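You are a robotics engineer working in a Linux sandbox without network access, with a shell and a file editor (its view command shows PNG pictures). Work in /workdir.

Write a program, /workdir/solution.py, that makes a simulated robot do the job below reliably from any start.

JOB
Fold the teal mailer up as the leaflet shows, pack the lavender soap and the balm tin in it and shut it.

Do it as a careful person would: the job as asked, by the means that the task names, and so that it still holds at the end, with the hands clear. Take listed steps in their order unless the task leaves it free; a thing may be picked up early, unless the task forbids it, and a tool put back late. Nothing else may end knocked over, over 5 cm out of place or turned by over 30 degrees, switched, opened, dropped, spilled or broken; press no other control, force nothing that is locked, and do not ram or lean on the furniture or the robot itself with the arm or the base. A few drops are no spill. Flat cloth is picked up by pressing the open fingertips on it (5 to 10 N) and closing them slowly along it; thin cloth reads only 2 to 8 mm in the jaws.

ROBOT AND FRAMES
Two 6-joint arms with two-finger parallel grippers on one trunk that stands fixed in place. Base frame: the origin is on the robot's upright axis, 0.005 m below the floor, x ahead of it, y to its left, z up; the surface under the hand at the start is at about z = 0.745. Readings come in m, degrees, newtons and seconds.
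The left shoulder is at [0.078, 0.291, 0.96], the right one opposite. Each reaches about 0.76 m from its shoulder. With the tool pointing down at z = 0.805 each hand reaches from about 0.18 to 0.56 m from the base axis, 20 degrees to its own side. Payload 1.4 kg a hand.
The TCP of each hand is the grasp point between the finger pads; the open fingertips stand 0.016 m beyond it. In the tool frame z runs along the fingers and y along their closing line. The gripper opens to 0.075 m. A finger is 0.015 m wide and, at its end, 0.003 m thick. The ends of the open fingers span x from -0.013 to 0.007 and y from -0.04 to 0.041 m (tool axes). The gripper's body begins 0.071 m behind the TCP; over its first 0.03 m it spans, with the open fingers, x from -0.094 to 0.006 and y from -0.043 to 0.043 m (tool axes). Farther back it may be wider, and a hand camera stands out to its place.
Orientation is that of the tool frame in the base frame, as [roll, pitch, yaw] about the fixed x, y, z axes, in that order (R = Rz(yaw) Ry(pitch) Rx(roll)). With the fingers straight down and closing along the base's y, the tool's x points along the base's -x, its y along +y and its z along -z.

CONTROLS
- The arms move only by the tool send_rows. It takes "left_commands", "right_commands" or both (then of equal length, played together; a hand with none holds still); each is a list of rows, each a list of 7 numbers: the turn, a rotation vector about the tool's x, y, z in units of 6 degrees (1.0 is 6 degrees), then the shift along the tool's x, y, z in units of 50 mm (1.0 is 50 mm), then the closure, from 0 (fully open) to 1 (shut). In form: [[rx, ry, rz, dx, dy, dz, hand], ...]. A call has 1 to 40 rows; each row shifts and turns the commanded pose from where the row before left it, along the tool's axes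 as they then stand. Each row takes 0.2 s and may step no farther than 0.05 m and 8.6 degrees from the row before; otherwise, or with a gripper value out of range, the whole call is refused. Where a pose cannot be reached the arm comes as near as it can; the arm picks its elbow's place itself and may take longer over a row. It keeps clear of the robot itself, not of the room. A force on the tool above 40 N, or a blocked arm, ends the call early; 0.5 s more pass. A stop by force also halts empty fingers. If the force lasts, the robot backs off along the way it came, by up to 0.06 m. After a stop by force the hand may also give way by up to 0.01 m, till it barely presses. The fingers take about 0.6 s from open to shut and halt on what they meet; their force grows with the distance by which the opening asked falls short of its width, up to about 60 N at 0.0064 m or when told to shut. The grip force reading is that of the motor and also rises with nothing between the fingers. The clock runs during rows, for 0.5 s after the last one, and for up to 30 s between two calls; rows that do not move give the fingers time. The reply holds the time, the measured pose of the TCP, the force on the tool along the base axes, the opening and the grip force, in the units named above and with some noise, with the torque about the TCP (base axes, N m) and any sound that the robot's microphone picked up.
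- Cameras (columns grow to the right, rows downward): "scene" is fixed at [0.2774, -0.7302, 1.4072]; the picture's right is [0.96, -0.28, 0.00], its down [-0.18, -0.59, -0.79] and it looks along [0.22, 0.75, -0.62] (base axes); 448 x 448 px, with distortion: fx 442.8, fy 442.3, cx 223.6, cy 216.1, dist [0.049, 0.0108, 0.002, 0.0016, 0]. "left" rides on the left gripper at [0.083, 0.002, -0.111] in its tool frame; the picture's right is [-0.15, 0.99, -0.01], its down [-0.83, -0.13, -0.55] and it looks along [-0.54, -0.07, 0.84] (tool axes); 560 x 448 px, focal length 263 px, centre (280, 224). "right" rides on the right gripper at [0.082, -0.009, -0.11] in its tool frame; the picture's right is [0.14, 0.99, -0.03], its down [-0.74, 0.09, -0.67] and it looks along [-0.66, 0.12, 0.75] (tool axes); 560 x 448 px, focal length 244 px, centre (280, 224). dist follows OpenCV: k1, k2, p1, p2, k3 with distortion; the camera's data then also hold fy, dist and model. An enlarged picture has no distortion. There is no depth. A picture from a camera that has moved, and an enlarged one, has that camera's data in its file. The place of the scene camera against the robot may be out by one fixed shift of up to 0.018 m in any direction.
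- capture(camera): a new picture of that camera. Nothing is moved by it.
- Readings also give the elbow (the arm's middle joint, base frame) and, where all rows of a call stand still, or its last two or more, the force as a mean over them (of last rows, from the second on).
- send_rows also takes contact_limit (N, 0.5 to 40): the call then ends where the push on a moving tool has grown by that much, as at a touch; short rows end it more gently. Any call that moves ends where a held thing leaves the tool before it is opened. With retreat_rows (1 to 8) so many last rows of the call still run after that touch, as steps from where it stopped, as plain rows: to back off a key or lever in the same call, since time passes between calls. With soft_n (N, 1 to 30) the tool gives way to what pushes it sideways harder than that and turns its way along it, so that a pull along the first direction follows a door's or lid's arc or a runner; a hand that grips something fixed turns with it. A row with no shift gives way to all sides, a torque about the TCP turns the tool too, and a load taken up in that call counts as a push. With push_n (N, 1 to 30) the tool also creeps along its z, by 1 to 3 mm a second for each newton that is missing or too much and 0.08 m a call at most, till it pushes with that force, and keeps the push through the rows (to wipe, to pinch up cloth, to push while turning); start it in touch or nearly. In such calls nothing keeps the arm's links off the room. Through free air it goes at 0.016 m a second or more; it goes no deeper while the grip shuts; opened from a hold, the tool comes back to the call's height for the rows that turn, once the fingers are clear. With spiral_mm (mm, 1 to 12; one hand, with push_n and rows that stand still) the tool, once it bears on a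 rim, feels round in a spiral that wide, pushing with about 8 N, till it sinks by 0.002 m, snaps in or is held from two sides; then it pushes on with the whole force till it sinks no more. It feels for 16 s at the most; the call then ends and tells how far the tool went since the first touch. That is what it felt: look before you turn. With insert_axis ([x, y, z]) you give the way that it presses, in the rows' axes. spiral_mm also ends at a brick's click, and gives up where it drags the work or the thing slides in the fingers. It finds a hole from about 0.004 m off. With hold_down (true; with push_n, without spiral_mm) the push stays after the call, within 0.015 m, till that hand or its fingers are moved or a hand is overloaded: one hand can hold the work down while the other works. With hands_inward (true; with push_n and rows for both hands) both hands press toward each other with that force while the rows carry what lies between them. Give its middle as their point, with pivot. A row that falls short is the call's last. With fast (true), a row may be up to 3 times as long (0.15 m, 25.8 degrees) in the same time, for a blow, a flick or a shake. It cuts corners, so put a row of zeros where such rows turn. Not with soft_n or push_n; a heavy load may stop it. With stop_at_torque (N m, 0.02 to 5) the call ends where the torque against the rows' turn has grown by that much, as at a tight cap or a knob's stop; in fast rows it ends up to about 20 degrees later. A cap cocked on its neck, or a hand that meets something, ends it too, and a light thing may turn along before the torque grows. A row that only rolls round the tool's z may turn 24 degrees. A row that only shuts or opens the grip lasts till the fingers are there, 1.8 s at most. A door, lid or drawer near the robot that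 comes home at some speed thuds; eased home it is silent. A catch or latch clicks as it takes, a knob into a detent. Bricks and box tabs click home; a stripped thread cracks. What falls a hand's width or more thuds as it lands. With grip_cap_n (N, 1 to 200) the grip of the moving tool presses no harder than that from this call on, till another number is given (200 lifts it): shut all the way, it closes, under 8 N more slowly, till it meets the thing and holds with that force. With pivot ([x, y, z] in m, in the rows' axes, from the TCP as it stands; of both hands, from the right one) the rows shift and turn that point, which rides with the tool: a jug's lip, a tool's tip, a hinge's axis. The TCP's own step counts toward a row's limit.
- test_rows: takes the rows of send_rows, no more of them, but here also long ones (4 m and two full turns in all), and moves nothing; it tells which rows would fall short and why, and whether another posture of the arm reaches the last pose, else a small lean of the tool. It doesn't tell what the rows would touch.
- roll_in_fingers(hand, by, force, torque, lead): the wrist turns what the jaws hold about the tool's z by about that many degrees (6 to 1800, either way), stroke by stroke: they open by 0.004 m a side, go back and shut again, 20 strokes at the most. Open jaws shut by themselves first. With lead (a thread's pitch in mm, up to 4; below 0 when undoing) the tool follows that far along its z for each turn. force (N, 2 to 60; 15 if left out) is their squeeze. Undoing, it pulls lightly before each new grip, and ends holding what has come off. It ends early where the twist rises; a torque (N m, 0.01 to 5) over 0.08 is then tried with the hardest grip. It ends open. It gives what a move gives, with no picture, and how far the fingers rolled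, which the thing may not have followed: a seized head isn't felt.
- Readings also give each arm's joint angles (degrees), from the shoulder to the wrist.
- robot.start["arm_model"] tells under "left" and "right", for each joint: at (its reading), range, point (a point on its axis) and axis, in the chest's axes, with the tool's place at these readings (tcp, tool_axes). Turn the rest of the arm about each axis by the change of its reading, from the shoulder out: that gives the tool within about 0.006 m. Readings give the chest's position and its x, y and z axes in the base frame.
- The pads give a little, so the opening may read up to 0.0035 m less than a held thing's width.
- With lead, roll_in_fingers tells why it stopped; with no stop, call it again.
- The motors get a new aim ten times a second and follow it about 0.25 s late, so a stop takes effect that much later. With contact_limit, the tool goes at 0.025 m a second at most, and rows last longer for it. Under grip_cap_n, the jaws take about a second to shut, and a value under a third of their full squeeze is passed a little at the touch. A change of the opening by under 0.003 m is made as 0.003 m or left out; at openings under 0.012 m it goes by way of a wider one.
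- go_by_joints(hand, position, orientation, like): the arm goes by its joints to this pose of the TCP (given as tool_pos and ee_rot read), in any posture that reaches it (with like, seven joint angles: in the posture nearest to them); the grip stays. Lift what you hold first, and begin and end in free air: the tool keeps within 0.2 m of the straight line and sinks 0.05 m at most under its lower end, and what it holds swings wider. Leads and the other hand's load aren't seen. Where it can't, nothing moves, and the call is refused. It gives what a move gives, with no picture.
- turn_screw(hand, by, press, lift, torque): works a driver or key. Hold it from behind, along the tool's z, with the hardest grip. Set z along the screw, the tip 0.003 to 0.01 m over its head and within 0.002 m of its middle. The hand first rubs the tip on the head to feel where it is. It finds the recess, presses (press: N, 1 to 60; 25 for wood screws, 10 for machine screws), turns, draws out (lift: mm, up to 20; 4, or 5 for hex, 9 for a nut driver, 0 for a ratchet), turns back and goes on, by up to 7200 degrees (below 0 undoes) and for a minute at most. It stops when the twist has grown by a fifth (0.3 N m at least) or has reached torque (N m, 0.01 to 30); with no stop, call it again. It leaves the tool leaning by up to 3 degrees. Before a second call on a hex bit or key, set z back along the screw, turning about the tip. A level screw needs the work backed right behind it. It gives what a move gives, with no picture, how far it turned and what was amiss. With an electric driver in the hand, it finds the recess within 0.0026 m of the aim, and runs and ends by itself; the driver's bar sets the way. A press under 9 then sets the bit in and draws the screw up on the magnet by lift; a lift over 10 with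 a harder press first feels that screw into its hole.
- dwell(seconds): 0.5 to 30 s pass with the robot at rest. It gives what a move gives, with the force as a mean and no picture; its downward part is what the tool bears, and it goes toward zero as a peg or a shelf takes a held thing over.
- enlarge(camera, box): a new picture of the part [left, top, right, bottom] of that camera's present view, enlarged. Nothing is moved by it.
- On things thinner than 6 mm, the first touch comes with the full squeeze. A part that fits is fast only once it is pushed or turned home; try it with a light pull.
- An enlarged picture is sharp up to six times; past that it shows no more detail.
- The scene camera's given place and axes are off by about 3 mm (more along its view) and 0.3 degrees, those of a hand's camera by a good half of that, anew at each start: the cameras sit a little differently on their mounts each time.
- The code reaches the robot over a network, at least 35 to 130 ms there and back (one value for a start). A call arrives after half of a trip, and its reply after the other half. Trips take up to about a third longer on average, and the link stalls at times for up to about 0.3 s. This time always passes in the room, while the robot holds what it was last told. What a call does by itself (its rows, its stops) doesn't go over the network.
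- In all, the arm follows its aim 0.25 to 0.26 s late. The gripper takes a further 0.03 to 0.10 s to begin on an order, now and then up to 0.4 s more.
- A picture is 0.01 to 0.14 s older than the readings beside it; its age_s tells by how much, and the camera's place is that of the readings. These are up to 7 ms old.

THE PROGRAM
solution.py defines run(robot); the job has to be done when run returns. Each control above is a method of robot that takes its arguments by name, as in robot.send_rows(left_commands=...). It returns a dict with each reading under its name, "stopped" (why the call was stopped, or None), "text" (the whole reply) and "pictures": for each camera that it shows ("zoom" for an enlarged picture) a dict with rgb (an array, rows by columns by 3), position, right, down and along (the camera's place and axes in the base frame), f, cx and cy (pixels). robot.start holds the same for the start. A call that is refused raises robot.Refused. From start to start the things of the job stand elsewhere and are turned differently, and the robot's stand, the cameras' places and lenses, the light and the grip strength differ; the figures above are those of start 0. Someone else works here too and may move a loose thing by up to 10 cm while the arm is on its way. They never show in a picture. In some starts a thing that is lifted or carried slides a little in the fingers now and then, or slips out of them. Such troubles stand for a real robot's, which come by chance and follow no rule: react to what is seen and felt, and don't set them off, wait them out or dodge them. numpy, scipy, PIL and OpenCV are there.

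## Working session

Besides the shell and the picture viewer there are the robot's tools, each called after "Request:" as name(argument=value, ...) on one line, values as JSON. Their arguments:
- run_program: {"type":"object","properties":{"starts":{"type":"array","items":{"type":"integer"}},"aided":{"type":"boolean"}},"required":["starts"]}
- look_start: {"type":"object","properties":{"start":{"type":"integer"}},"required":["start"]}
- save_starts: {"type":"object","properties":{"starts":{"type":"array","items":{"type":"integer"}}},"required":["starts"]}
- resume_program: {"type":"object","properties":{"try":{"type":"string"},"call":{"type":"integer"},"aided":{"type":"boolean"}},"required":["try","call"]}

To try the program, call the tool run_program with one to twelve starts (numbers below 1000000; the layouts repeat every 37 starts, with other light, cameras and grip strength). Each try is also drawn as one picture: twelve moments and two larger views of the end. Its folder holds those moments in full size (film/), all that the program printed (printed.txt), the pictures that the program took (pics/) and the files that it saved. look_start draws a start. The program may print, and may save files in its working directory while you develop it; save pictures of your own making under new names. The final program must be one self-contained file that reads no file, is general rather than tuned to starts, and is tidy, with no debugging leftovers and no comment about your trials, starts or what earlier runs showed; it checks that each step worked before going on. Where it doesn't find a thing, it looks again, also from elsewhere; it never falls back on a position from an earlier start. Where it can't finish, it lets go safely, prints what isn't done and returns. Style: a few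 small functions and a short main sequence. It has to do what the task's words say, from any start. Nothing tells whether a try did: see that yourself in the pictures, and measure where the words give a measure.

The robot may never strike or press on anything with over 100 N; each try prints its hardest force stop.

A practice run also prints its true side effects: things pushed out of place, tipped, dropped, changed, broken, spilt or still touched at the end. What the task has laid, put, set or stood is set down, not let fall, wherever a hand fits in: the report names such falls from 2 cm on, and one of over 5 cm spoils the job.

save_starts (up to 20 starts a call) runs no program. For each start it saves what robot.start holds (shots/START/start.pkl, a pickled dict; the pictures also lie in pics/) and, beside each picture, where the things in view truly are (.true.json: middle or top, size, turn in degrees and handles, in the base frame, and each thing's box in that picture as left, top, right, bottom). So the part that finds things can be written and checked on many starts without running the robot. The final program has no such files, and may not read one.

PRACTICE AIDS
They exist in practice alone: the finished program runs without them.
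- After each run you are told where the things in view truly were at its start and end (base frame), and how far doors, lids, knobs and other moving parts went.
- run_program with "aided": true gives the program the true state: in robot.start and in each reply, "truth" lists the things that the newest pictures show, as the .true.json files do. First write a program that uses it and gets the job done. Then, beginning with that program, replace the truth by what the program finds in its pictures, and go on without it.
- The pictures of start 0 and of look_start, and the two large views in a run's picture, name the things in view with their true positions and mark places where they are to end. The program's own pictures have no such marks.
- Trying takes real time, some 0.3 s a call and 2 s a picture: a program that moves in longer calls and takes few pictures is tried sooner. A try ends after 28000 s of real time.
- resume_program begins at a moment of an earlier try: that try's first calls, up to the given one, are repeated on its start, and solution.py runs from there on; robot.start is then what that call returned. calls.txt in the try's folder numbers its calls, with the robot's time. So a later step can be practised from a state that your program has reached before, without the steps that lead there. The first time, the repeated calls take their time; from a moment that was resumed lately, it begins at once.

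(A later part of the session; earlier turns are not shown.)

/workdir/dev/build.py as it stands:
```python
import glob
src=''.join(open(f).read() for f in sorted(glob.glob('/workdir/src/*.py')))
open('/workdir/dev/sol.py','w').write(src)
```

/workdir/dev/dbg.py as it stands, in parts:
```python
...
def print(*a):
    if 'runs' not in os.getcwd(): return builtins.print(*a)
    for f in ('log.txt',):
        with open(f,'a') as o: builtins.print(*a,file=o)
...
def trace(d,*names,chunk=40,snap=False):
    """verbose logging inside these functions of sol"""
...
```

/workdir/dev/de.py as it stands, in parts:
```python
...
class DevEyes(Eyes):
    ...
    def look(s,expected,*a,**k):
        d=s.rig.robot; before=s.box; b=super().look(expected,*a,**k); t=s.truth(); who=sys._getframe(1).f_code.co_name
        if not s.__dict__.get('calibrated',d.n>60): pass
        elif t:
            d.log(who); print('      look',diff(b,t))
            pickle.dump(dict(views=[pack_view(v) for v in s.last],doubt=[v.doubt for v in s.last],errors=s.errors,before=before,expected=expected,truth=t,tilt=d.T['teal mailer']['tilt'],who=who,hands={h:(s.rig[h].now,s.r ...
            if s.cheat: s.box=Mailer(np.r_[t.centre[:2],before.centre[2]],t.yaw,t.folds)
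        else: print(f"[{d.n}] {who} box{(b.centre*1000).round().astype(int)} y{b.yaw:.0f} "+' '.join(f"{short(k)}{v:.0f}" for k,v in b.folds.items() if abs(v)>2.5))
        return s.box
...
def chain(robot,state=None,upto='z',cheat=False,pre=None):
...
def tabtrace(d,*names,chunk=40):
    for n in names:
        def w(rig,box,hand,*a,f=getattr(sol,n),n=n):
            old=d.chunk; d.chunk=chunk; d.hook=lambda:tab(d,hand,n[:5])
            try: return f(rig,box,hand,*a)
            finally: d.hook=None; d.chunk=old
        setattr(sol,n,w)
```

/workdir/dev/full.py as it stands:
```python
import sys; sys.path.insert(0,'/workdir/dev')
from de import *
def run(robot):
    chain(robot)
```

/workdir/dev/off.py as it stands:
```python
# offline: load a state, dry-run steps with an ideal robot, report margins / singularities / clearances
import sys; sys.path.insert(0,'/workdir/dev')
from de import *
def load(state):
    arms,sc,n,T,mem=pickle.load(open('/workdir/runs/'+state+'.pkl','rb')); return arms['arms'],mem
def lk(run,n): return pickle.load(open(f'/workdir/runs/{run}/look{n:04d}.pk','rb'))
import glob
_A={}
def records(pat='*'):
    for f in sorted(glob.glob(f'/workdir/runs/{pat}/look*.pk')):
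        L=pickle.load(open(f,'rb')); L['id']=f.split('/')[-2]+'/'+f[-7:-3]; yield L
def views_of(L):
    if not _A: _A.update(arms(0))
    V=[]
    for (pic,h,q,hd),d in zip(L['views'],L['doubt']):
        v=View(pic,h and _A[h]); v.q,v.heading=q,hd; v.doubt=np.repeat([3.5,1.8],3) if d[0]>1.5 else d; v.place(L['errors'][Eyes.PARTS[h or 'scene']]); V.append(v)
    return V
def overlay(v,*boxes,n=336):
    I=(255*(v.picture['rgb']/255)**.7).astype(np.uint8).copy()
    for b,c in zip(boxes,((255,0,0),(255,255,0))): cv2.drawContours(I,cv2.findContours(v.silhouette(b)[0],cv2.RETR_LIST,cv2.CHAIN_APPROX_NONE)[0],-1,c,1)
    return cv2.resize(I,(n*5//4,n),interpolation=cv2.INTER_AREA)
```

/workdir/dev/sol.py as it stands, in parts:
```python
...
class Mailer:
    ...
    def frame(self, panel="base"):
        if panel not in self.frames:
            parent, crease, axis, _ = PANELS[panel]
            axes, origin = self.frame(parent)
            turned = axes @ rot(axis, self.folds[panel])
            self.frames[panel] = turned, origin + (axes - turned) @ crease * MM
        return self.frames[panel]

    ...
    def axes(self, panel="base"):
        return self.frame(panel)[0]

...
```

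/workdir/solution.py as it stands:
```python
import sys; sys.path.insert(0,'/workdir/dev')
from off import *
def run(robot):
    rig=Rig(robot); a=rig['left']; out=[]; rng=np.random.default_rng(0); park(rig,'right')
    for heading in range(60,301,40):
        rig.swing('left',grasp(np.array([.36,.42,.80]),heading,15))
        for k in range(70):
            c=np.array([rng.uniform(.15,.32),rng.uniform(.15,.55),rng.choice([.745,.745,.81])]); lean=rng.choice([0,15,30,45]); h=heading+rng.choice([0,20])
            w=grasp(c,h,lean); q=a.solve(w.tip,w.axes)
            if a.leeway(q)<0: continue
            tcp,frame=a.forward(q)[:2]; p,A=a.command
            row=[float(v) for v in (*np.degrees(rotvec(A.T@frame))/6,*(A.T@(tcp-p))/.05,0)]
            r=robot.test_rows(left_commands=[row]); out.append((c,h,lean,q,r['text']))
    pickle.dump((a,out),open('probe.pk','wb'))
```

View /workdir/tmp/a.png

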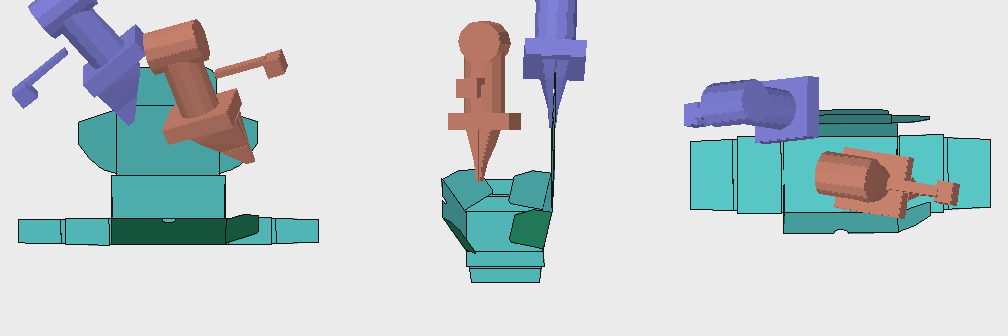

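```bash
cd /workdir && sed -i 's/^OVER_EARS = .*/OVER_EARS = (0.38, 0.23, 0.13, 90, 10, 0)/' src/e_ops.py && python3 dev/build.py && cp dev/full.py solution.py && sed -i "s/elif 'click' in l and 'stopped' not in l:/elif 'click' in l and 'stopped' not in l and 'EXC' not in l:/" dev/sm && sed -i "s/for v in s.last\],doubt=\[v.doubt for v in s.last\]/for v in s.latest],doubt=[v.doubt for v in s.latest]/" dev/de.py
```

```text
(no output)
```

Request:
run_program(starts=[8,11,12,13,14,15], aided=true)

```text
start 8: the program ran to its end; ended at 708 s after 527 calls; force stops 1, the hardest at 40 N; side effects: none; picture: runs/112_start8/film.png
truly, at the start (base frame, m): teal mailer middle [0.469, -0.003, 0.738], turned -131.0 degrees; lavender soap middle [0.368, -0.319, 0.748], turned 37.0 degrees; teal mailer inside top [0.472, -0.005, 0.74], turned -131.0 degrees; balm tin middle [0.411, 0.317, 0.746], turned -84.0 degrees; teal mailer right inner wall middle [0.343, -0.147, 0.738], turned to 0.0 degrees (shut 90.0, open 0.0); teal mailer right wall top middle [0.366, -0.121, 0.738], turned to 0.0 degrees (shut 90.0, open 0.0); teal mailer right outer wall middle [0.39, -0.094, 0.738], turned to -0.0 degrees (shut 90.0, open 0.0); teal mailer right front ear middle [0.331, -0.028, 0.738], turned to -0.0 degrees (shut 90.0, open 0.0); teal mailer front wall middle [0.402, 0.056, 0.738], turned to 0.0 degrees (shut 90.0, open 0.0); teal mailer right back ear middle [0.463, -0.143, 0.738], turned to 0.0 degrees (shut 90.0, open 0.0); teal mailer left front ear middle [0.475, 0.138, 0.738], turned to -0.0 degrees (shut 90.0, open 0.0); teal mailer right lid wing middle [0.536, -0.195, 0.738], turned to 0.0 degrees (shut 90.0, open 0.0); teal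 mailer back wall middle [0.536, -0.061, 0.738], turned to -0.0 degrees (shut 90.0, open 0.0); teal mailer left outer wall middle [0.549, 0.089, 0.738], turned to -0.0 degrees (shut 90.0, open 0.0); teal mailer lid middle [0.602, -0.119, 0.738], turned to -0.0 degrees (shut 90.0, open 0.0); teal mailer left wall top middle [0.572, 0.116, 0.738], turned to 0.0 degrees (shut 90.0, open 0.0)
truly, at the end (base frame, m): teal mailer left wall top middle [0.357, 0.069, 0.803], turned to 90.1 degrees (shut 90.0, open 0.0); teal mailer left outer wall middle [0.356, 0.072, 0.771], turned to 89.6 degrees (shut 90.0, open 0.0); teal mailer right wall top middle [0.414, -0.092, 0.803], turned to 87.7 degrees (shut 90.0, open 0.0); teal mailer left inner wall middle [0.359, 0.065, 0.771], turned to 89.2 degrees (shut 90.0, open 0.0); teal mailer right outer wall middle [0.415, -0.095, 0.771], turned to 89.6 degrees (shut 90.0, open 0.0); teal mailer right inner wall middle [0.413, -0.089, 0.772], turned to 91.6 degrees (shut 90.0, open 0.0); teal mailer right lid wing middle [0.411, -0.079, 0.778], turned to 103.2 degrees (shut 90.0, open 0.0); teal mailer front wall middle [0.332, -0.031, 0.77], turned to 89.3 degrees (shut 90.0, open 0.0); teal mailer tuck flap middle [0.335, -0.03, 0.77], turned to 88.3 degrees (shut 90.0, open 0.0); teal mailer lid middle [0.386, -0.012, 0.801], turned to 91.3 degrees (shut 90.0, open 0.0); teal mailer back wall middle [0.438, 0.007, 0.771], turned to 91.1 degrees (shut 90.0, open 0.0)
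truly, parts that move: teal mailer right inner wall turns from 90 (shut) to 0 (open) degrees: 0 at the start, 0 to 108.3 on the way, 91.6 at the end; teal mailer right wall top turns from 90 (shut) to 0 (open) degrees: 0 at the start, 0 to 99.2 on the way, 87.7 at the end; teal mailer right outer wall turns from 90 (shut) to 0 (open) degrees: -0 at the start, -1.2 to 90.4 on the way, 89.6 at the end; teal mailer right front ear turns from 90 (shut) to 0 (open) degrees: -0 at the start, -1.1 to 172 on the way, 89.5 at the end; teal mailer front wall turns from 90 (shut) to 0 (open) degrees: 0 at the start, 0 to 92.4 on the way, 89.3 at the end; teal mailer right back ear turns from 90 (shut) to 0 (open) degrees: 0 at the start, -1.4 to 172 on the way, 89.5 at the end; teal mailer left front ear turns from 90 (shut) to 0 (open) degrees: -0 at the start, -1.1 to 172 on the way, 89.5 at the end; teal mailer right lid wing turns from 90 (shut) to 0 (open) degrees: 0 at the start, 0 to 172 on the way, 103.2 at the end

start 11: the program ran to its end; ended at 677 s after 513 calls; force stops 0; side effects: none; picture: runs/112_start11/film.png
truly, at the start (base frame, m): teal mailer middle [0.345, -0.018, 0.74], turned -104.0 degrees; lavender soap middle [0.251, -0.329, 0.75], turned 178.0 degrees; teal mailer inside top [0.349, -0.019, 0.741], turned -104.0 degrees; balm tin middle [0.483, 0.165, 0.748], turned -169.0 degrees; teal mailer right inner wall middle [0.299, -0.205, 0.74], turned to 0.0 degrees (shut 90.0, open 0.0); teal mailer right wall top middle [0.307, -0.17, 0.74], turned to 0.0 degrees (shut 90.0, open 0.0); teal mailer right outer wall middle [0.316, -0.136, 0.74], turned to -0.0 degrees (shut 90.0, open 0.0); teal mailer right back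 ear middle [0.404, -0.146, 0.74], turned to 0.0 degrees (shut 90.0, open 0.0); teal mailer right front ear middle [0.233, -0.104, 0.74], turned to -0.0 degrees (shut 90.0, open 0.0); teal mailer right lid wing middle [0.492, -0.159, 0.74], turned to 0.0 degrees (shut 90.0, open 0.0); teal mailer back wall middle [0.432, -0.04, 0.74], turned to -0.0 degrees (shut 90.0, open 0.0); teal mailer front wall middle [0.259, 0.003, 0.74], turned to 0.0 degrees (shut 90.0, open 0.0); teal mailer lid middle [0.516, -0.061, 0.74], turned to -0.0 degrees (shut 90.0, open 0.0); teal mailer tuck flap middle [0.598, -0.081, 0.74], turned to -0.0 degrees (shut 90.0, open 0.0); teal mailer left back ear middle [0.457, 0.068, 0.74], turned to 0.0 degrees (shut 90.0, open 0.0); teal mailer left outer wall middle [0.374, 0.099, 0.74], turned to -0.0 degrees (shut 90.0, open 0.0)
truly, at the end (base frame, m): teal mailer middle [0.39, -0.008, 0.74], turned -68.0 degrees; teal mailer left wall top middle [0.359, 0.071, 0.805], turned to 84.8 degrees (shut 90.0, open 0.0); teal mailer left outer wall middle [0.357, 0.074, 0.772], turned to 89.6 degrees (shut 90.0, open 0.0); teal mailer right wall top middle [0.422, -0.087, 0.805], turned to 89.9 degrees (shut 90.0, open 0.0); teal mailer left inner wall middle [0.36, 0.068, 0.773], turned to 94.6 degrees (shut 90.0, open 0.0); teal mailer right outer wall middle [0.423, -0.09, 0.772], turned to 89.6 degrees (shut 90.0, open 0.0); teal mailer right inner wall middle [0.42, -0.084, 0.773], turned to 89.5 degrees (shut 90.0, open 0.0); teal mailer front wall middle [0.337, -0.029, 0.772], turned to 89.2 degrees (shut 90.0, open 0.0); teal mailer tuck flap middle [0.34, -0.028, 0.771], turned to 88.4 degrees (shut 90.0, open 0.0); teal mailer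 lid middle [0.39, -0.008, 0.802], turned to 91.3 degrees (shut 90.0, open 0.0); teal mailer back wall middle [0.442, 0.013, 0.772], turned to 91.2 degrees (shut 90.0, open 0.0)
truly, parts that move: teal mailer right inner wall turns from 90 (shut) to 0 (open) degrees: 0 at the start, 0 to 110 on the way, 89.5 at the end; teal mailer right wall top turns from 90 (shut) to 0 (open) degrees: 0 at the start, 0 to 99.2 on the way, 89.9 at the end; teal mailer right outer wall turns from 90 (shut) to 0 (open) degrees: -0 at the start, -0 to 90.4 on the way, 89.6 at the end; teal mailer right back ear turns from 90 (shut) to 0 (open) degrees: 0 at the start, -1.3 to 172 on the way, 89.5 at the end; teal mailer right front ear turns from 90 (shut) to 0 (open) degrees: -0 at the start, -1.2 to 172 on the way, 89.5 at the end; teal mailer right lid wing turns from 90 (shut) to 0 (open) degrees: 0 at the start, 0 to 172 on the way, 103.2 at the end; teal mailer back wall turns from 90 (shut) to 0 (open) degrees: -0 at the start, -0.3 to 111.3 on the way, 91.2 at the end; teal mailer front wall turns from 90 (shut) to 0 (open) degrees: 0 at the start, 0 to 92.4 on the way, 89.2 at the end

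start 12: the program ran to its end; ended at 667 s after 497 calls; force stops 0; side effects: none; picture: runs/112_start12/film.png
truly, at the start (base frame, m): teal mailer middle [0.356, 0.236, 0.748], turned -145.0 degrees; lavender soap middle [0.357, -0.119, 0.756], turned 110.0 degrees; teal mailer inside top [0.358, 0.232, 0.749], turned -145.0 degrees; balm tin middle [0.47, 0.489, 0.754], turned 178.0 degrees; teal mailer right back ear middle [0.317, 0.101, 0.748], turned to 0.0 degrees (shut 90.0, open 0.0); teal mailer right lid wing middle [0.375, 0.033, 0.748], turned to 0.0 degrees (shut 90.0, open 0.0); teal mailer right inner wall middle [0.199, 0.125, 0.748], turned to 0.0 degrees (shut 90.0, open 0.0); teal mailer right wall top middle [0.228, 0.145, 0.748], turned to 0.0 degrees (shut 90.0, open 0.0); teal mailer right outer wall middle [0.257, 0.166, 0.748], turned to -0.0 degrees (shut 90.0, open 0.0); teal mailer lid middle [0.458, 0.091, 0.748], turned to -0.0 degrees (shut 90.0, open 0.0); teal mailer back wall middle [0.407, 0.163, 0.748], turned to -0.0 degrees (shut 90.0, open 0.0); teal mailer tuck flap middle [0.506, 0.023, 0.748], turned to -0.0 degrees (shut 90.0, open 0.0); teal mailer right front ear middle [0.216, 0.244, 0.748], turned to -0.0 degrees (shut 90.0, open 0.0); teal mailer front wall middle [0.305, 0.308, 0.748], turned to 0.0 degrees (shut 90.0, open 0.0); teal mailer left lid wing middle [0.54, 0.149, 0.748], turned to 0.0 degrees (shut 90.0, open 0.0); teal mailer left back ear middle [0.496, 0.227, 0.748], turned to 0.0 degrees (shut 90.0, open 0.0)
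truly, at the end (base frame, m): teal mailer left wall top middle [0.366, 0.078, 0.813], turned to 85.5 degrees (shut 90.0, open 0.0); teal mailer left outer wall middle [0.365, 0.081, 0.78], turned to 89.6 degrees (shut 90.0, open 0.0); teal mailer left inner wall middle [0.367, 0.074, 0.781], turned to 93.8 degrees (shut 90.0, open 0.0); teal mailer left lid wing middle [0.37, 0.069, 0.786], turned to 93.0 degrees (shut 90.0, open 0.0); teal mailer right front ear middle [0.389, -0.094, 0.779], turned to 89.5 degrees (shut 90.0, open 0.0); teal mailer right wall top middle [0.419, -0.084, 0.813], turned to 87.9 degrees (shut 90.0, open 0.0); teal mailer right outer wall middle [0.42, -0.088, 0.78], turned to 89.6 degrees (shut 90.0, open 0.0); teal mailer right inner wall middle [0.418, -0.081, 0.781], turned to 91.5 degrees (shut 90.0, open 0.0); teal mailer right lid wing middle [0.416, -0.071, 0.787], turned to 103.2 degrees (shut 90.0, open 0.0); teal mailer front wall middle [0.338, -0.021, 0.78], turned to 89.2 degrees (shut 90.0, open 0.0); teal mailer tuck flap middle [0.341, -0.02, 0.779], turned to 88.4 degrees (shut 90.0, open 0.0); teal mailer lid middle [0.393, -0.003, 0.81], turned to 91.2 degrees (shut 90.0, open 0.0); teal mailer back wall middle [0.446, 0.014, 0.78], turned to 91.2 degrees (shut 90.0, open 0.0); leaflet middle [0.706, 0.192, 0.879], turned -82.0 degrees
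truly, parts that move: teal mailer right back ear turns from 90 (shut) to 0 (open) degrees: 0 at the start, -1.4 to 172 on the way, 89.5 at the end; teal mailer right lid wing turns from 90 (shut) to 0 (open) degrees: 0 at the start, 0 to 172 on the way, 103.2 at the end; teal mailer right inner wall turns from 90 (shut) to 0 (open) degrees: 0 at the start, 0 to 108.1 on the way, 91.5 at the end; teal mailer right wall top turns from 90 (shut) to 0 (open) degrees: 0 at the start, 0 to 99.2 on the way, 87.9 at the end; teal mailer right outer wall turns from 90 (shut) to 0 (open) degrees: -0 at the start, -0 to 90.4 on the way, 89.6 at the end; teal mailer lid turns from 90 (shut) to 0 (open) degrees: -0 at the start, -7.9 to 91.2 on the way, 91.2 at the end; teal mailer back wall turns from 90 (shut) to 0 (open) degrees: -0 at the start, -0.3 to 108.9 on the way, 91.2 at the end; teal mailer tuck flap turns from 90 (shut) to 0 (open) degrees: -0 at the start, -1.2 to 104.1 on the way, 88.4 at the end

start 13: the program ran to its end; ended at 639 s after 502 calls; force stops 0; side effects: none; picture: runs/112_start13/film.png
truly, at the start (base frame, m): teal mailer middle [0.441, 0.032, 0.75], turned -37.0 degrees; lavender soap middle [0.39, -0.237, 0.76], turned 147.0 degrees; teal mailer inside top [0.443, 0.035, 0.752], turned -37.0 degrees; balm tin middle [0.517, 0.404, 0.758], turned -60.0 degrees; teal mailer front wall middle [0.387, -0.039, 0.75], turned to 0.0 degrees (shut 90.0, open 0.0); teal mailer left front ear middle [0.3, 0.029, 0.75], turned to -0.0 degrees (shut 90.0, open 0.0); teal mailer left inner wall middle [0.288, 0.148, 0.75], turned to 0.0 degrees (shut 90.0, open 0.0); teal mailer left wall top middle [0.316, 0.127, 0.75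], turned to 0.0 degrees (shut 90.0, open 0.0); teal mailer left outer wall middle [0.345, 0.105, 0.75], turned to -0.0 degrees (shut 90.0, open 0.0); teal mailer right front ear middle [0.475, -0.105, 0.75], turned to -0.0 degrees (shut 90.0, open 0.0); teal mailer left back ear middle [0.406, 0.168, 0.75], turned to 0.0 degrees (shut 90.0, open 0.0); teal mailer right outer wall middle [0.537, -0.042, 0.75], turned to -0.0 degrees (shut 90.0, open 0.0); teal mailer left lid wing middle [0.468, 0.233, 0.75], turned to 0.0 degrees (shut 90.0, open 0.0); teal mailer right wall top middle [0.565, -0.064, 0.75], turned to 0.0 degrees (shut 90.0, open 0.0); teal mailer back wall middle [0.495, 0.102, 0.75], turned to -0.0 degrees (shut 90.0, open 0.0); teal mailer right inner wall middle [0.593, -0.085, 0.75], turned to 0.0 degrees (shut 90.0, open 0.0)
truly, at the end (base frame, m): teal mailer middle [0.39, -0.009, 0.75], turned -70.0 degrees; teal mailer left wall top middle [0.361, 0.071, 0.816], turned to 86.6 degrees (shut 90.0, open 0.0); teal mailer left outer wall middle [0.359, 0.074, 0.783], turned to 89.6 degrees (shut 90.0, open 0.0); teal mailer right wall top middle [0.419, -0.089, 0.815], turned to 87.4 degrees (shut 90.0, open 0.0); teal mailer left inner wall middle [0.362, 0.067, 0.784], turned to 92.8 degrees (shut 90.0, open 0.0); teal mailer left lid wing middle [0.365, 0.062, 0.789], turned to 94.8 degrees (shut 90.0, open 0.0); teal mailer right outer wall middle [0.42, -0.092, 0.783], turned to 89.6 degrees (shut 90.0, open 0.0); teal mailer right inner wall middle [0.417, -0.086, 0.784], turned to 91.9 degrees (shut 90.0, open 0.0); teal mailer front wall middle [0.336, -0.029, 0.782], turned to 89.2 degrees (shut 90.0, open 0.0); teal mailer tuck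 flap middle [0.339, -0.028, 0.782], turned to 88.3 degrees (shut 90.0, open 0.0); teal mailer lid middle [0.39, -0.009, 0.813], turned to 91.3 degrees (shut 90.0, open 0.0)
truly, parts that move: teal mailer front wall turns from 90 (shut) to 0 (open) degrees: 0 at the start, 0 to 92.4 on the way, 89.2 at the end; teal mailer left front ear turns from 90 (shut) to 0 (open) degrees: -0 at the start, -1.2 to 172 on the way, 89.5 at the end; teal mailer left inner wall turns from 90 (shut) to 0 (open) degrees: 0 at the start, 0 to 107.7 on the way, 92.8 at the end; teal mailer left wall top turns from 90 (shut) to 0 (open) degrees: 0 at the start, 0 to 99.2 on the way, 86.6 at the end; teal mailer left outer wall turns from 90 (shut) to 0 (open) degrees: -0 at the start, -0 to 90.4 on the way, 89.6 at the end; teal mailer right front ear turns from 90 (shut) to 0 (open) degrees: -0 at the start, -1.2 to 172 on the way, 89.5 at the end; teal mailer left back ear turns from 90 (shut) to 0 (open) degrees: 0 at the start, -1.3 to 172 on the way, 89.5 at the end; teal mailer right outer wall turns from 90 (shut) to 0 (open) degrees: -0 at the start, -0 to 90.4 on the way, 89.6 at the end

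start 14: the program ran to its end; ended at 657 s after 509 calls; force stops 0; side effects: none; picture: runs/112_start14/film.png
truly, at the start (base frame, m): teal mailer middle [0.371, 0.108, 0.733], turned -30.0 degrees; lavender soap middle [0.309, -0.096, 0.742], turned 63.0 degrees; teal mailer inside top [0.373, 0.111, 0.734], turned -30.0 degrees; balm tin middle [0.305, 0.397, 0.74], turned -124.0 degrees; teal mailer front wall middle [0.326, 0.031, 0.733], turned to 0.0 degrees (shut 90.0, open 0.0); teal mailer left front ear middle [0.231, 0.086, 0.733], turned to -0.0 degrees (shut 90.0, open 0.0); teal mailer right front ear middle [0.422, -0.023, 0.733], turned to -0.0 degrees (shut 90.0, open 0.0); teal mailer left outer wall middle [0.266, 0.168, 0.733], turned to -0.0 degrees (shut 90.0, open 0.0); teal mailer left wall top middle [0.235, 0.186, 0.733], turned to -0.0 degrees (shut 90.0, open 0.0); teal mailer right outer wall middle [0.475, 0.047, 0.733], turned to -0.0 degrees (shut 90.0, open 0.0); teal mailer left inner wall middle [0.204, 0.203, 0.733], turned to -0.0 degrees (shut 90.0, open 0.0); teal mailer left lid wing middle [0.371, 0.311, 0.733], turned to 0.0 degrees (shut 90.0, open 0.0); teal mailer left back ear middle [0.319, 0.238, 0.733], turned to 0.0 degrees (shut 90.0, open 0.0); teal mailer back wall middle [0.415, 0.185, 0.733], turned to -0.0 degrees (shut 90.0, open 0.0); teal mailer right wall top middle [0.506, 0.029, 0.733], turned to 0.0 degrees (shut 90.0, open 0.0); teal mailer lid middle [0.459, 0.26, 0.733], turned to -0.0 degrees (shut 90.0, open 0.0)
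truly, at the end (base frame, m): teal mailer middle [0.396, -0.002, 0.733], turned -70.0 degrees; teal mailer left wall top middle [0.366, 0.078, 0.798], turned to 88.7 degrees (shut 90.0, open 0.0); teal mailer left outer wall middle [0.365, 0.082, 0.765], turned to 89.6 degrees (shut 90.0, open 0.0); teal mailer right wall top middle [0.425, -0.082, 0.798], turned to 87.7 degrees (shut 90.0, open 0.0); teal mailer right front ear middle [0.395, -0.092, 0.764], turned to 89.5 degrees (shut 90.0, open 0.0); teal mailer left inner wall middle [0.368, 0.075, 0.766], turned to 90.7 degrees (shut 90.0, open 0.0); teal mailer left lid wing middle [0.371, 0.07, 0.771], turned to 93.9 degrees (shut 90.0, open 0.0); teal mailer right outer wall middle [0.426, -0.085, 0.765], turned to 89.6 degrees (shut 90.0, open 0.0); teal mailer right inner wall middle [0.424, -0.078, 0.766], turned to 91.6 degrees (shut 90.0, open 0.0); teal mailer right lid wing middle [0.421, -0.068, 0.772], turned to 103.2 degrees (shut 90.0, open 0.0); teal mailer front wall middle [0.342, -0.021, 0.765], turned to 89.2 degrees (shut 90.0, open 0.0); teal mailer tuck flap middle [0.345, -0.02, 0.764], turned to 88.3 degrees (shut 90.0, open 0.0); teal mailer lid middle [0.396, -0.002, 0.795], turned to 91.3 degrees (shut 90.0, open 0.0); teal mailer back wall middle [0.448, 0.018, 0.765], turned to 91.1 degrees (shut 90.0, open 0.0)
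truly, parts that move: teal mailer front wall turns from 90 (shut) to 0 (open) degrees: 0 at the start, 0 to 92.4 on the way, 89.2 at the end; teal mailer left front ear turns from 90 (shut) to 0 (open) degrees: -0 at the start, -1.2 to 172 on the way, 89.5 at the end; teal mailer right front ear turns from 90 (shut) to 0 (open) degrees: -0 at the start, -1.2 to 172 on the way, 89.5 at the end; teal mailer left outer wall turns from 90 (shut) to 0 (open) degrees: -0 at the start, -0 to 90.4 on the way, 89.6 at the end; teal mailer left wall top turns from 90 (shut) to 0 (open) degrees: -0 at the start, -0 to 99.4 on the way, 88.7 at the end; teal mailer right outer wall turns from 90 (shut) to 0 (open) degrees: -0 at the start, -0 to 90.4 on the way, 89.6 at the end; teal mailer left inner wall turns from 90 (shut) to 0 (open) degrees: -0 at the start, -0 to 108.7 on the way, 90.7 at the end; teal mailer left lid wing turns from 90 (shut) to 0 (open) degrees: 0 at the start, 0 to 172 on the way, 93.9 at the end

start 15: the program ran to its end; ended at 679 s after 516 calls; force stops 0; side effects: none; picture: runs/112_start15/film.png
truly, at the start (base frame, m): teal mailer middle [0.359, 0.005, 0.744], turned -127.0 degrees; lavender soap middle [0.306, -0.362, 0.754], turned 74.0 degrees; teal mailer inside top [0.362, 0.003, 0.746], turned -127.0 degrees; balm tin middle [0.29, 0.377, 0.752], turned -62.0 degrees; teal mailer right wall top middle [0.265, -0.12, 0.744], turned to 0.0 degrees (shut 90.0, open 0.0); teal mailer right outer wall middle [0.286, -0.091, 0.744], turned to -0.0 degrees (shut 90.0, open 0.0); teal mailer right inner wall middle [0.243, -0.148, 0.744], turned to 0.0 degrees (shut 90.0, open 0.0); teal mailer right back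 ear middle [0.363, -0.135, 0.744], turned to 0.0 degrees (shut 90.0, open 0.0); teal mailer right front ear middle [0.223, -0.029, 0.744], turned to -0.0 degrees (shut 90.0, open 0.0); teal mailer right lid wing middle [0.439, -0.182, 0.744], turned to 0.0 degrees (shut 90.0, open 0.0); teal mailer back wall middle [0.43, -0.048, 0.744], turned to -0.0 degrees (shut 90.0, open 0.0); teal mailer left front ear middle [0.356, 0.146, 0.744], turned to -0.0 degrees (shut 90.0, open 0.0); teal mailer front wall middle [0.289, 0.059, 0.744], turned to 0.0 degrees (shut 90.0, open 0.0); teal mailer lid middle [0.5, -0.101, 0.744], turned to -0.0 degrees (shut 90.0, open 0.0); teal mailer left outer wall middle [0.432, 0.102, 0.744], turned to -0.0 degrees (shut 90.0, open 0.0); teal mailer left wall top middle [0.454, 0.13, 0.744], turned to 0.0 degrees (shut 90.0, open 0.0)
truly, at the end (base frame, m): teal mailer middle [0.386, -0.005, 0.744], turned -69.0 degrees; teal mailer left wall top middle [0.355, 0.074, 0.809], turned to 86.4 degrees (shut 90.0, open 0.0); teal mailer left outer wall middle [0.354, 0.077, 0.777], turned to 89.6 degrees (shut 90.0, open 0.0); teal mailer right wall top middle [0.417, -0.085, 0.809], turned to 89.3 degrees (shut 90.0, open 0.0); teal mailer left inner wall middle [0.357, 0.07, 0.778], turned to 92.9 degrees (shut 90.0, open 0.0); teal mailer right outer wall middle [0.419, -0.088, 0.777], turned to 89.6 degrees (shut 90.0, open 0.0); teal mailer right inner wall middle [0.416, -0.081, 0.777], turned to 90.1 degrees (shut 90.0, open 0.0); teal mailer right lid wing middle [0.413, -0.072, 0.783], turned to 103.2 degrees (shut 90.0, open 0.0); teal mailer front wall middle [0.333, -0.026, 0.776], turned to 89.2 degrees (shut 90.0,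 open 0.0); teal mailer lid middle [0.387, -0.005, 0.807], turned to 91.2 degrees (shut 90.0, open 0.0); teal mailer back wall middle [0.438, 0.015, 0.777], turned to 91.2 degrees (shut 90.0, open 0.0)
truly, parts that move: teal mailer right wall top turns from 90 (shut) to 0 (open) degrees: 0 at the start, 0 to 99.2 on the way, 89.3 at the end; teal mailer right outer wall turns from 90 (shut) to 0 (open) degrees: -0 at the start, -0.1 to 90.4 on the way, 89.6 at the end; teal mailer right inner wall turns from 90 (shut) to 0 (open) degrees: 0 at the start, 0 to 108.1 on the way, 90.1 at the end; teal mailer right back ear turns from 90 (shut) to 0 (open) degrees: 0 at the start, -1.3 to 172 on the way, 89.5 at the end; teal mailer right front ear turns from 90 (shut) to 0 (open) degrees: -0 at the start, -1.1 to 172 on the way, 89.5 at the end; teal mailer right lid wing turns from 90 (shut) to 0 (open) degrees: 0 at the start, 0 to 172 on the way, 103.2 at the end; teal mailer back wall turns from 90 (shut) to 0 (open) degrees: -0 at the start, -1.5 to 108.3 on the way, 91.2 at the end; teal mailer left front ear turns from 90 (shut) to 0 (open) degrees: -0 at the start, -1.1 to 172 on the way, 89.5 at the end
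```

```bash
cd /workdir && dev/sm 6
```

```text
=== 112_start8  a131 b166 c191 d255(F85 B90)** e334** f392 g446 h494 i511 j526 J  -1, -26 -1, -18 -3, -25 -6, -18
 # 319 {'stopped': 'stopped in row 5 (right hand): the force on the tool passed its limit at 40 N'}
END [526] press_lid box[386 -12 738] y-71 soap[-37 3 13] tin[25 3 11] F89 B91 L91 T88 w+103 w-95 
=== 112_start11  a141 b177 c202 d261(F87 B86)** e329** f379 g432 h480 i497 j512 J  -3, -28 -5, -20 -2, -29 -1, -12
END [512] press_lid box[390 -8 740] y-68 soap[-28 5 13] F89 B91 L91 T88 w+103 t-85 i-95 w-95 
=== 112_start12  a106 b142 c167 d231(F86 B87)** e307** f361 g416 h464 i481 j496 J  -1, -35 -2, -25 -5, -30 -4, -21
END [496] press_lid box[393 -3 748] y-72 soap[-28 6 11] tin[27 2 9] F89 B91 L91 T88 w+103 w-93 
=== 112_start13  a121 b156 c180 d243(F84 B87)** e316** f368 g421 h469 i486 j501 J  -5, -24 -2, -8 -1, -25 -2, -13
 # 360 {'left hand out of reach, approached as far as the arm can': "row 1 (row 1: the arm can't take that pose from this posture; short by 0.0 m and 4.0 degrees)"}
[474] turn_by_lid box[395 -4 750] y-72 soap[-37 7 13] tin[24 6 11] F90 B91 w+172 w-95 | d[1.5 8. 0. ] dy1.2 L5/1 t+90/86 i+90/93 t-90/87 i-90/93
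END [501] press_lid box[390 -9 750] y-70 soap[-37 3 13] tin[24 3 11] F89 B91 L91 T88 w+103 w-95 
=== 112_start14 ? a123 b158 c183 d247(F84 B89)** e321** f375 g428 h476 i493 j508 J  -6, -31 -1, -18 -8, -32 -2, -15
 # 308 {'right hand out of reach, approached as far as the arm can': "row 1 (row 1: the arm can't take that pose from this posture; short by 0.0 m and 3.0 degrees)"}
END [508] press_lid box[396 -2 733] y-70 soap[-32 4 12] tin[25 -5 10] F89 B91 L91 T88 w+103 w-94 
=== 112_start15  a119 b154 c179 d243(F85 B86)** e326** f382 g435 h483 i500 j515 J  -2, -22 -4, -21 -1, -25 -2, -19
 # 315 {'stopped': 'stopped in row 1 (left hand): the held thing left the tool'}
END [515] press_lid box[386 -5 744] y-69 soap[-40 6 13] tin[23 -2 11] F89 B91 L91 T88 w+103 w-93 
```

```bash
cd /workdir && cp -r src bak/src_112; sed -n '296,334p' runs/112_start8/calls.txt | awk '{printf "%s:%s:%s ", $1,$2,substr($4,1,4)}'; echo; sed -n '290,326p' runs/112_start15/calls.txt | awk '{printf "%s:%s:%s ", $1,$2,substr($4,1,4)}'; echo; for s in 8 15 13; do sed -n '/MARK.*\/d /,/MARK.*\/e /p' runs/112_start$s/log.txt | tr '\n' '~' | sed 's/~ *look/ |/g' | tr '~' '\n' | cut -c1-170; done
cat > solution.py <<'E'
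import sys; sys.path.insert(0,'/workdir/dev')
from de import *
def run(robot):
    def pre(d):
        trace(d,'creep'); tabtrace(d,'pinch_side','press_ridge')
    chain(robot,'112_start8/d',upto='e',pre=pre)
E
```

```text
296:381.0:capt 297:381.1:capt 298:382.1:send 299:384.2:send 300:385.4:send 301:386.2:send 302:387.0:send 303:387.8:send 304:389.7:send 305:390.5:send 306:391.3:send 307:399.2:send 308:404.2:send 309:406.0:send 310:408.2:send 311:410.0:send 312:411.8:send 313:413.6:send 314:415.5:send 315:417.3:send 316:419.1:send 317:420.9:send 318:422.7:send 319:424.3:send 320:425.1:go_b 321:425.9:go_b 322:426.7:send 323:427.6:send 324:428.4:send 325:429.7:send 326:430.7:send 327:431.5:send 328:435.5:send 329:439.1:dwel 330:439.9:send 331:441.5:send 332:441.6:enla 333:441.7:capt 334:441.8:capt 
290:366.3:send 291:367.1:send 292:367.9:send 293:368.8:send 294:370.8:send 295:371.7:send 296:372.5:send 297:380.3:send 298:385.4:send 299:386.9:send 300:389.1:send 301:390.9:send 302:392.6:send 303:394.5:send 304:396.3:send 305:398.1:send 306:399.9:send 307:401.7:send 308:403.5:send 309:405.3:send 310:407.1:send 311:408.9:send 312:409.7:send 313:411.0:send 314:412.0:send 315:413.6:send 316:414.3:go_b 317:415.1:go_b 318:415.9:send 319:416.7:send 320:420.7:send 321:424.3:dwel 322:425.1:send 323:426.1:send 324:426.1:enla 325:426.2:capt 326:426.3:capt 
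MARK 112_start8/d call 255
[260] stand_walls box[384 1 738] y-91 t0 F56 B92 L-7 fe+91 be+91 fe-90 be-90 | d[0.1 0.4 0. ] dy-0.1 
[297] clamp_ears box[384 2 738] y-91 t0 F85 B90 L-3 fe+91 be+90 fe-90 be-90 | d[0.8 0.1 0. ] dy-0.0 
   # 319 {'stopped': 'stopped in row 5 (right hand): the force on the tool passed its limit at 40 N (the readings are from after the stop); the commanded pose is now the 
   # 327 {'heard': 'click, click'}
[334] fold_side box[386 3 739] y-91 t0 F86 B89 L-3 fe+90 be+91 fe-90 be-90 o-90 t-90 i-91 | d[ 1.7 -0.5 -1. ] dy0.1 
MARK 112_start8/e call 334
MARK 112_start15/d call 243
[248] stand_walls box[376 1 744] y-89 t0 F56 B92 L-8 fe+90 be+90 fe-91 be-90 | d[-0.3 -0. 0. ] dy-0.0 
[287] clamp_ears box[376 1 744] y-89 t0 F85 B86 L-2 fe+91 be+90 fe-91 be-90 | d[2.1 0.4 0. ] dy0.0 F79/85
   # 315 {'stopped': 'stopped in row 1 (left hand): the held thing left the tool; the commanded pose is now the measured one'}
   # 320 {'heard': 'click, click'}
[326] fold_side box[378 0 744] y-90 t0 F86 B86 L-2 fe+89 be+90 fe-90 be-90 o-90 t-86 i-94 | d[-0.4 -0.4 0. ] dy-0.3 F92/86 t-90/86 i-90/94
MARK 112_start15/e call 326
MARK 112_start13/d call 243
[248] stand_walls box[389 -1 750] y-93 t0 F57 B81 L6 fe+91 be+91 fe-91 be-91 | d[1.2 0.9 0. ] dy0.1 
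[289] clamp_ears box[388 -1 750] y-92 t0 F84 B87 fe+91 be+91 fe-92 be-91 | d[-0.1 1.6 0. ] dy-0.0 F80/84
   # 310 {'heard': 'click, click'}
[316] fold_side box[390 0 750] y-91 t0 F84 B87 fe+90 be+90 o+90 t+86 i+94 fe-92 be-91 | d[ 0.7 -0.4 0. ] dy-0.1 t+90/86 i+90/94
MARK 112_start13/e call 316
```

Request:
resume_program(try="112_start8", call=255, aided=true)

```text
start 8: the program ran to its end; ended at 418 s after 62 calls; force stops 0; side effects: gift right back ear is still touched; gift left side is still touched; gift left inner is still touched; gift right front ear is still touched; gift left roll is still touched; picture: runs/113_start8/film.png
truly, at the start (base frame, m): teal mailer middle [0.469, -0.003, 0.738], turned -131.0 degrees; lavender soap middle [0.368, -0.319, 0.748], turned 37.0 degrees; teal mailer inside top [0.472, -0.005, 0.74], turned -131.0 degrees; balm tin middle [0.411, 0.317, 0.746], turned -84.0 degrees; teal mailer right inner wall middle [0.343, -0.147, 0.738], turned to 0.0 degrees (shut 90.0, open 0.0); teal mailer right wall top middle [0.366, -0.121, 0.738], turned to 0.0 degrees (shut 90.0, open 0.0); teal mailer right outer wall middle [0.39, -0.094, 0.738], turned to -0.0 degrees (shut 90.0, open 0.0); teal mailer right front ear middle [0.331, -0.028, 0.738], turned to -0.0 degrees (shut 90.0, open 0.0); teal mailer front wall middle [0.402, 0.056, 0.738], turned to 0.0 degrees (shut 90.0, open 0.0); teal mailer right back ear middle [0.463, -0.143, 0.738], turned to 0.0 degrees (shut 90.0, open 0.0); teal mailer left front ear middle [0.475, 0.138, 0.738], turned to -0.0 degrees (shut 90.0, open 0.0); teal mailer right lid wing middle [0.536, -0.195, 0.738], turned to 0.0 degrees (shut 90.0, open 0.0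); teal mailer back wall middle [0.536, -0.061, 0.738], turned to -0.0 degrees (shut 90.0, open 0.0); teal mailer left outer wall middle [0.549, 0.089, 0.738], turned to -0.0 degrees (shut 90.0, open 0.0); teal mailer lid middle [0.602, -0.119, 0.738], turned to -0.0 degrees (shut 90.0, open 0.0); teal mailer left wall top middle [0.572, 0.116, 0.738], turned to 0.0 degrees (shut 90.0, open 0.0)
truly, at the end (base frame, m): teal mailer middle [0.386, -0.002, 0.738], turned -93.0 degrees; lavender soap middle [0.464, -0.408, 0.748], turned -2.0 degrees; balm tin middle [0.48, 0.39, 0.746], turned -83.0 degrees; teal mailer left outer wall middle [0.391, 0.086, 0.771], turned to 90.0 degrees (shut 90.0, open 0.0); teal mailer right back ear middle [0.414, -0.088, 0.77], turned to 90.0 degrees (shut 90.0, open 0.0); teal mailer left wall top middle [0.391, 0.083, 0.804], turned to 80.4 degrees (shut 90.0, open 0.0); teal mailer left front ear middle [0.356, 0.085, 0.772], turned to 89.6 degrees (shut 90.0, open 0.0); teal mailer right outer wall middle [0.38, -0.123, 0.739], turned to 0.7 degrees (shut 90.0, open 0.0); teal mailer right front ear middle [0.347, -0.085, 0.772], turned to 90.5 degrees (shut 90.0, open 0.0); teal mailer right wall top middle [0.379, -0.158, 0.739], turned to -0.0 degrees (shut 90.0, open 0.0); teal mailer back wall middle [0.443, -0.005, 0.771], turned to 89.2 degrees (shut 90.0, open 0.0); teal mailer right lid wing middle [0.442, -0.106, 0.858], turned to 0.0 degrees (shut 90.0, open 0.0); teal mailer front wall middle [0.327, 0.001, 0.77], turned to 83.7 degrees (shut 90.0, open 0.0); teal mailer left lid wing middle [0.452, 0.096, 0.858], turned to 0.4 degrees (shut 90.0, open 0.0); teal mailer right inner wall middle [0.377, -0.194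, 0.74], turned to -0.0 degrees (shut 90.0, open 0.0); teal mailer lid middle [0.447, -0.005, 0.858], turned to -3.0 degrees (shut 90.0, open 0.0)
truly, parts that move: teal mailer right inner wall turns from 90 (shut) to 0 (open) degrees: 0 at the start, 0 to 0 on the way, -0 at the end; teal mailer right wall top turns from 90 (shut) to 0 (open) degrees: 0 at the start, 0 to 0 on the way, -0 at the end; teal mailer right outer wall turns from 90 (shut) to 0 (open) degrees: -0 at the start, -1.2 to 6.1 on the way, 0.7 at the end; teal mailer right front ear turns from 90 (shut) to 0 (open) degrees: -0 at the start, -1.1 to 172 on the way, 90.5 at the end; teal mailer front wall turns from 90 (shut) to 0 (open) degrees: 0 at the start, 0 to 86.5 on the way, 83.7 at the end; teal mailer right back ear turns from 90 (shut) to 0 (open) degrees: 0 at the start, -1.4 to 172 on the way, 90 at the end; teal mailer left front ear turns from 90 (shut) to 0 (open) degrees: -0 at the start, -1.1 to 172 on the way, 89.6 at the end; teal mailer right lid wing turns from 90 (shut) to 0 (open) degrees: 0 at the start, 0 to 0 on the way, 0 at the end
```

```bash
cd /workdir && dev/lg 1
```

```text
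=== 113_start8
[262] stand_walls box[385 1 738] y-91 F56 B92 L-7 | d[ 0.6 -0.2 0. ] dy-0.1 
> creep
[267] . box[384 1 738] y-91 l[-65 54 147] e[0 -5 -3] f[1 5 13] g2.2 F86 B92 L-7
[268] . box[384 1 738] y-91 l[-65 54 146] e[0 -6 -3] f[1 3 10] g2.2 F86 B92 L-7
[270] . box[384 1 738] y-91 l[-65 55 147] e[0 -6 -3] f[0 1 8] g2.2 F86 B92 L-7
[275] . box[384 1 738] y-91 l[-66 57 147] e[-1 -7 -2] f[-1 -1 4] g2.2 F86 B92 L-8
[279] . box[384 1 738] y-91 l[-66 60 148] e[-1 -6 -2] f[-2 -2 3] g2.2 F86 B92 L-7
[281] . box[384 1 738] y-91 l[-66 62 148] e[-1 -5 -1] f[-1 -2 3] g2.2 F86 B90 L-5
[282] . box[384 1 738] y-91 l[-66 63 148] e[-1 -4 -2] f[0 -2 4] g1.9 F86 B89 L-4
> creep
[283] . box[384 1 738] y-91 r[78 32 14] e[1 7 0] f[1 2 7] g24.1 F86 B89 L-4
[284] . box[384 1 738] y-91 r[78 31 15] e[1 8 0] f[0 3 5] g24.1 F86 B89 L-4
[286] . box[384 1 738] y-91 r[79 28 16] e[2 7 1] f[-1 2 3] g24.1 F83 B89 L-4
[294] clamp_ears box[385 1 739] y-92 F82 B89 L-3 | d[ 1.9 -0. -1. ] dy-0.1 
[305] pinch tab 79.7,1.4 o89.8 t70 F84 B89 g10.7/58N tip[82 16 21] f[-2 2 3]
[306] press tab 82.1,1.0 o90.0 t73 F84 B89 g8.5/59N tip[84 16 21] f[1 -1 3]
[307] press tab 80.9,1.0 o89.8 t73 F84 B89 g13.3/0N tip[86 14 20] f[2 1 1]
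[309] press tab 82.0,0.9 o89.9 t73 F84 B89 g9.2/3N tip[85 14 22] f[0 0 -1]
 # 310 {'heard': 'click, click'}
[310] press tab 82.0,0.2 o89.7 t80 F84 B89 g9.2/3N tip[85 9 11] f[-2 -2 20]
[313] press tab 82.2,0.1 o90.0 t80 F84 B89 g8.5/59N tip[84 14 15] f[0 -3 14]
[316] fold_side box[386 -2 738] y-93 F84 B89 L-3 t-80 i-100 | d[1.3 0.2 0. ] dy0.1 t-90/80 i-90/100 <e 316>
```

```bash
cd /workdir && cat > dev/palm.py <<'E'
from off import *
for L in records(sys.argv[1]):
    if L['who']!='clamp_ears': continue
    t=L['truth']; o=L['id']+f" x{t.centre[0]*1000:.0f} moved{(t.axes().T@(t.centre-L['before'].centre)*1000).round(1)} F0 {L['before'].folds['front']:.0f} B0 {L['before'].folds['back']:.0f} F{t.folds['front']:.1f} B{t.folds['back']:.1f}"
    for h,(w,g) in L['hands'].items():
        if g>1.3:
            p=w.tip+w.axes@Arm.PALM; A,O=t.frame('front'); o+=f" {h} palm {(A.T@(p-O)*1000).round(1)} lean {np.degrees(np.arccos(-w.axes[2,2])):.0f}"
    print(o)
E
dev/py dev/palm.py '11*'
```

```text
112_start11/0302 x384 moved[-0.3 -0.2  0. ] F0 57 B0 85 F86.8 B85.5 right palm [  88.1 -117.7   18.3] lean 50
112_start12/0270 x377 moved[0.1 0.2 0. ] F0 57 B0 92 F86.4 B87.4 right palm [  86.8 -115.8   18.9] lean 51
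112_start13/0289 x388 moved[-1.2 -1.9  0. ] F0 57 B0 81 F84.3 B86.9 left palm [ -85.2 -118.1   16.1] lean 50
112_start14/0287 x376 moved[-0.8  0.6  0. ] F0 57 B0 92 F84.5 B88.9 left palm [ -85.9 -116.8   15.7] lean 50
112_start15/0287 x381 moved[0.3 0.1 0. ] F0 57 B0 92 F85.3 B86.4 right palm [  85.7 -117.1   17.7] lean 50
112_start8/0297 x383 moved[-1.1 -0.5  0. ] F0 57 B0 92 F85.3 B89.7 right palm [  87.5 -114.9   19. ] lean 51
113_start8/0294 x384 moved[-0.6  0.2  1. ] F0 57 B0 92 F82.5 B89.1 right palm [  88.  -113.6   26.4] lean 51
```

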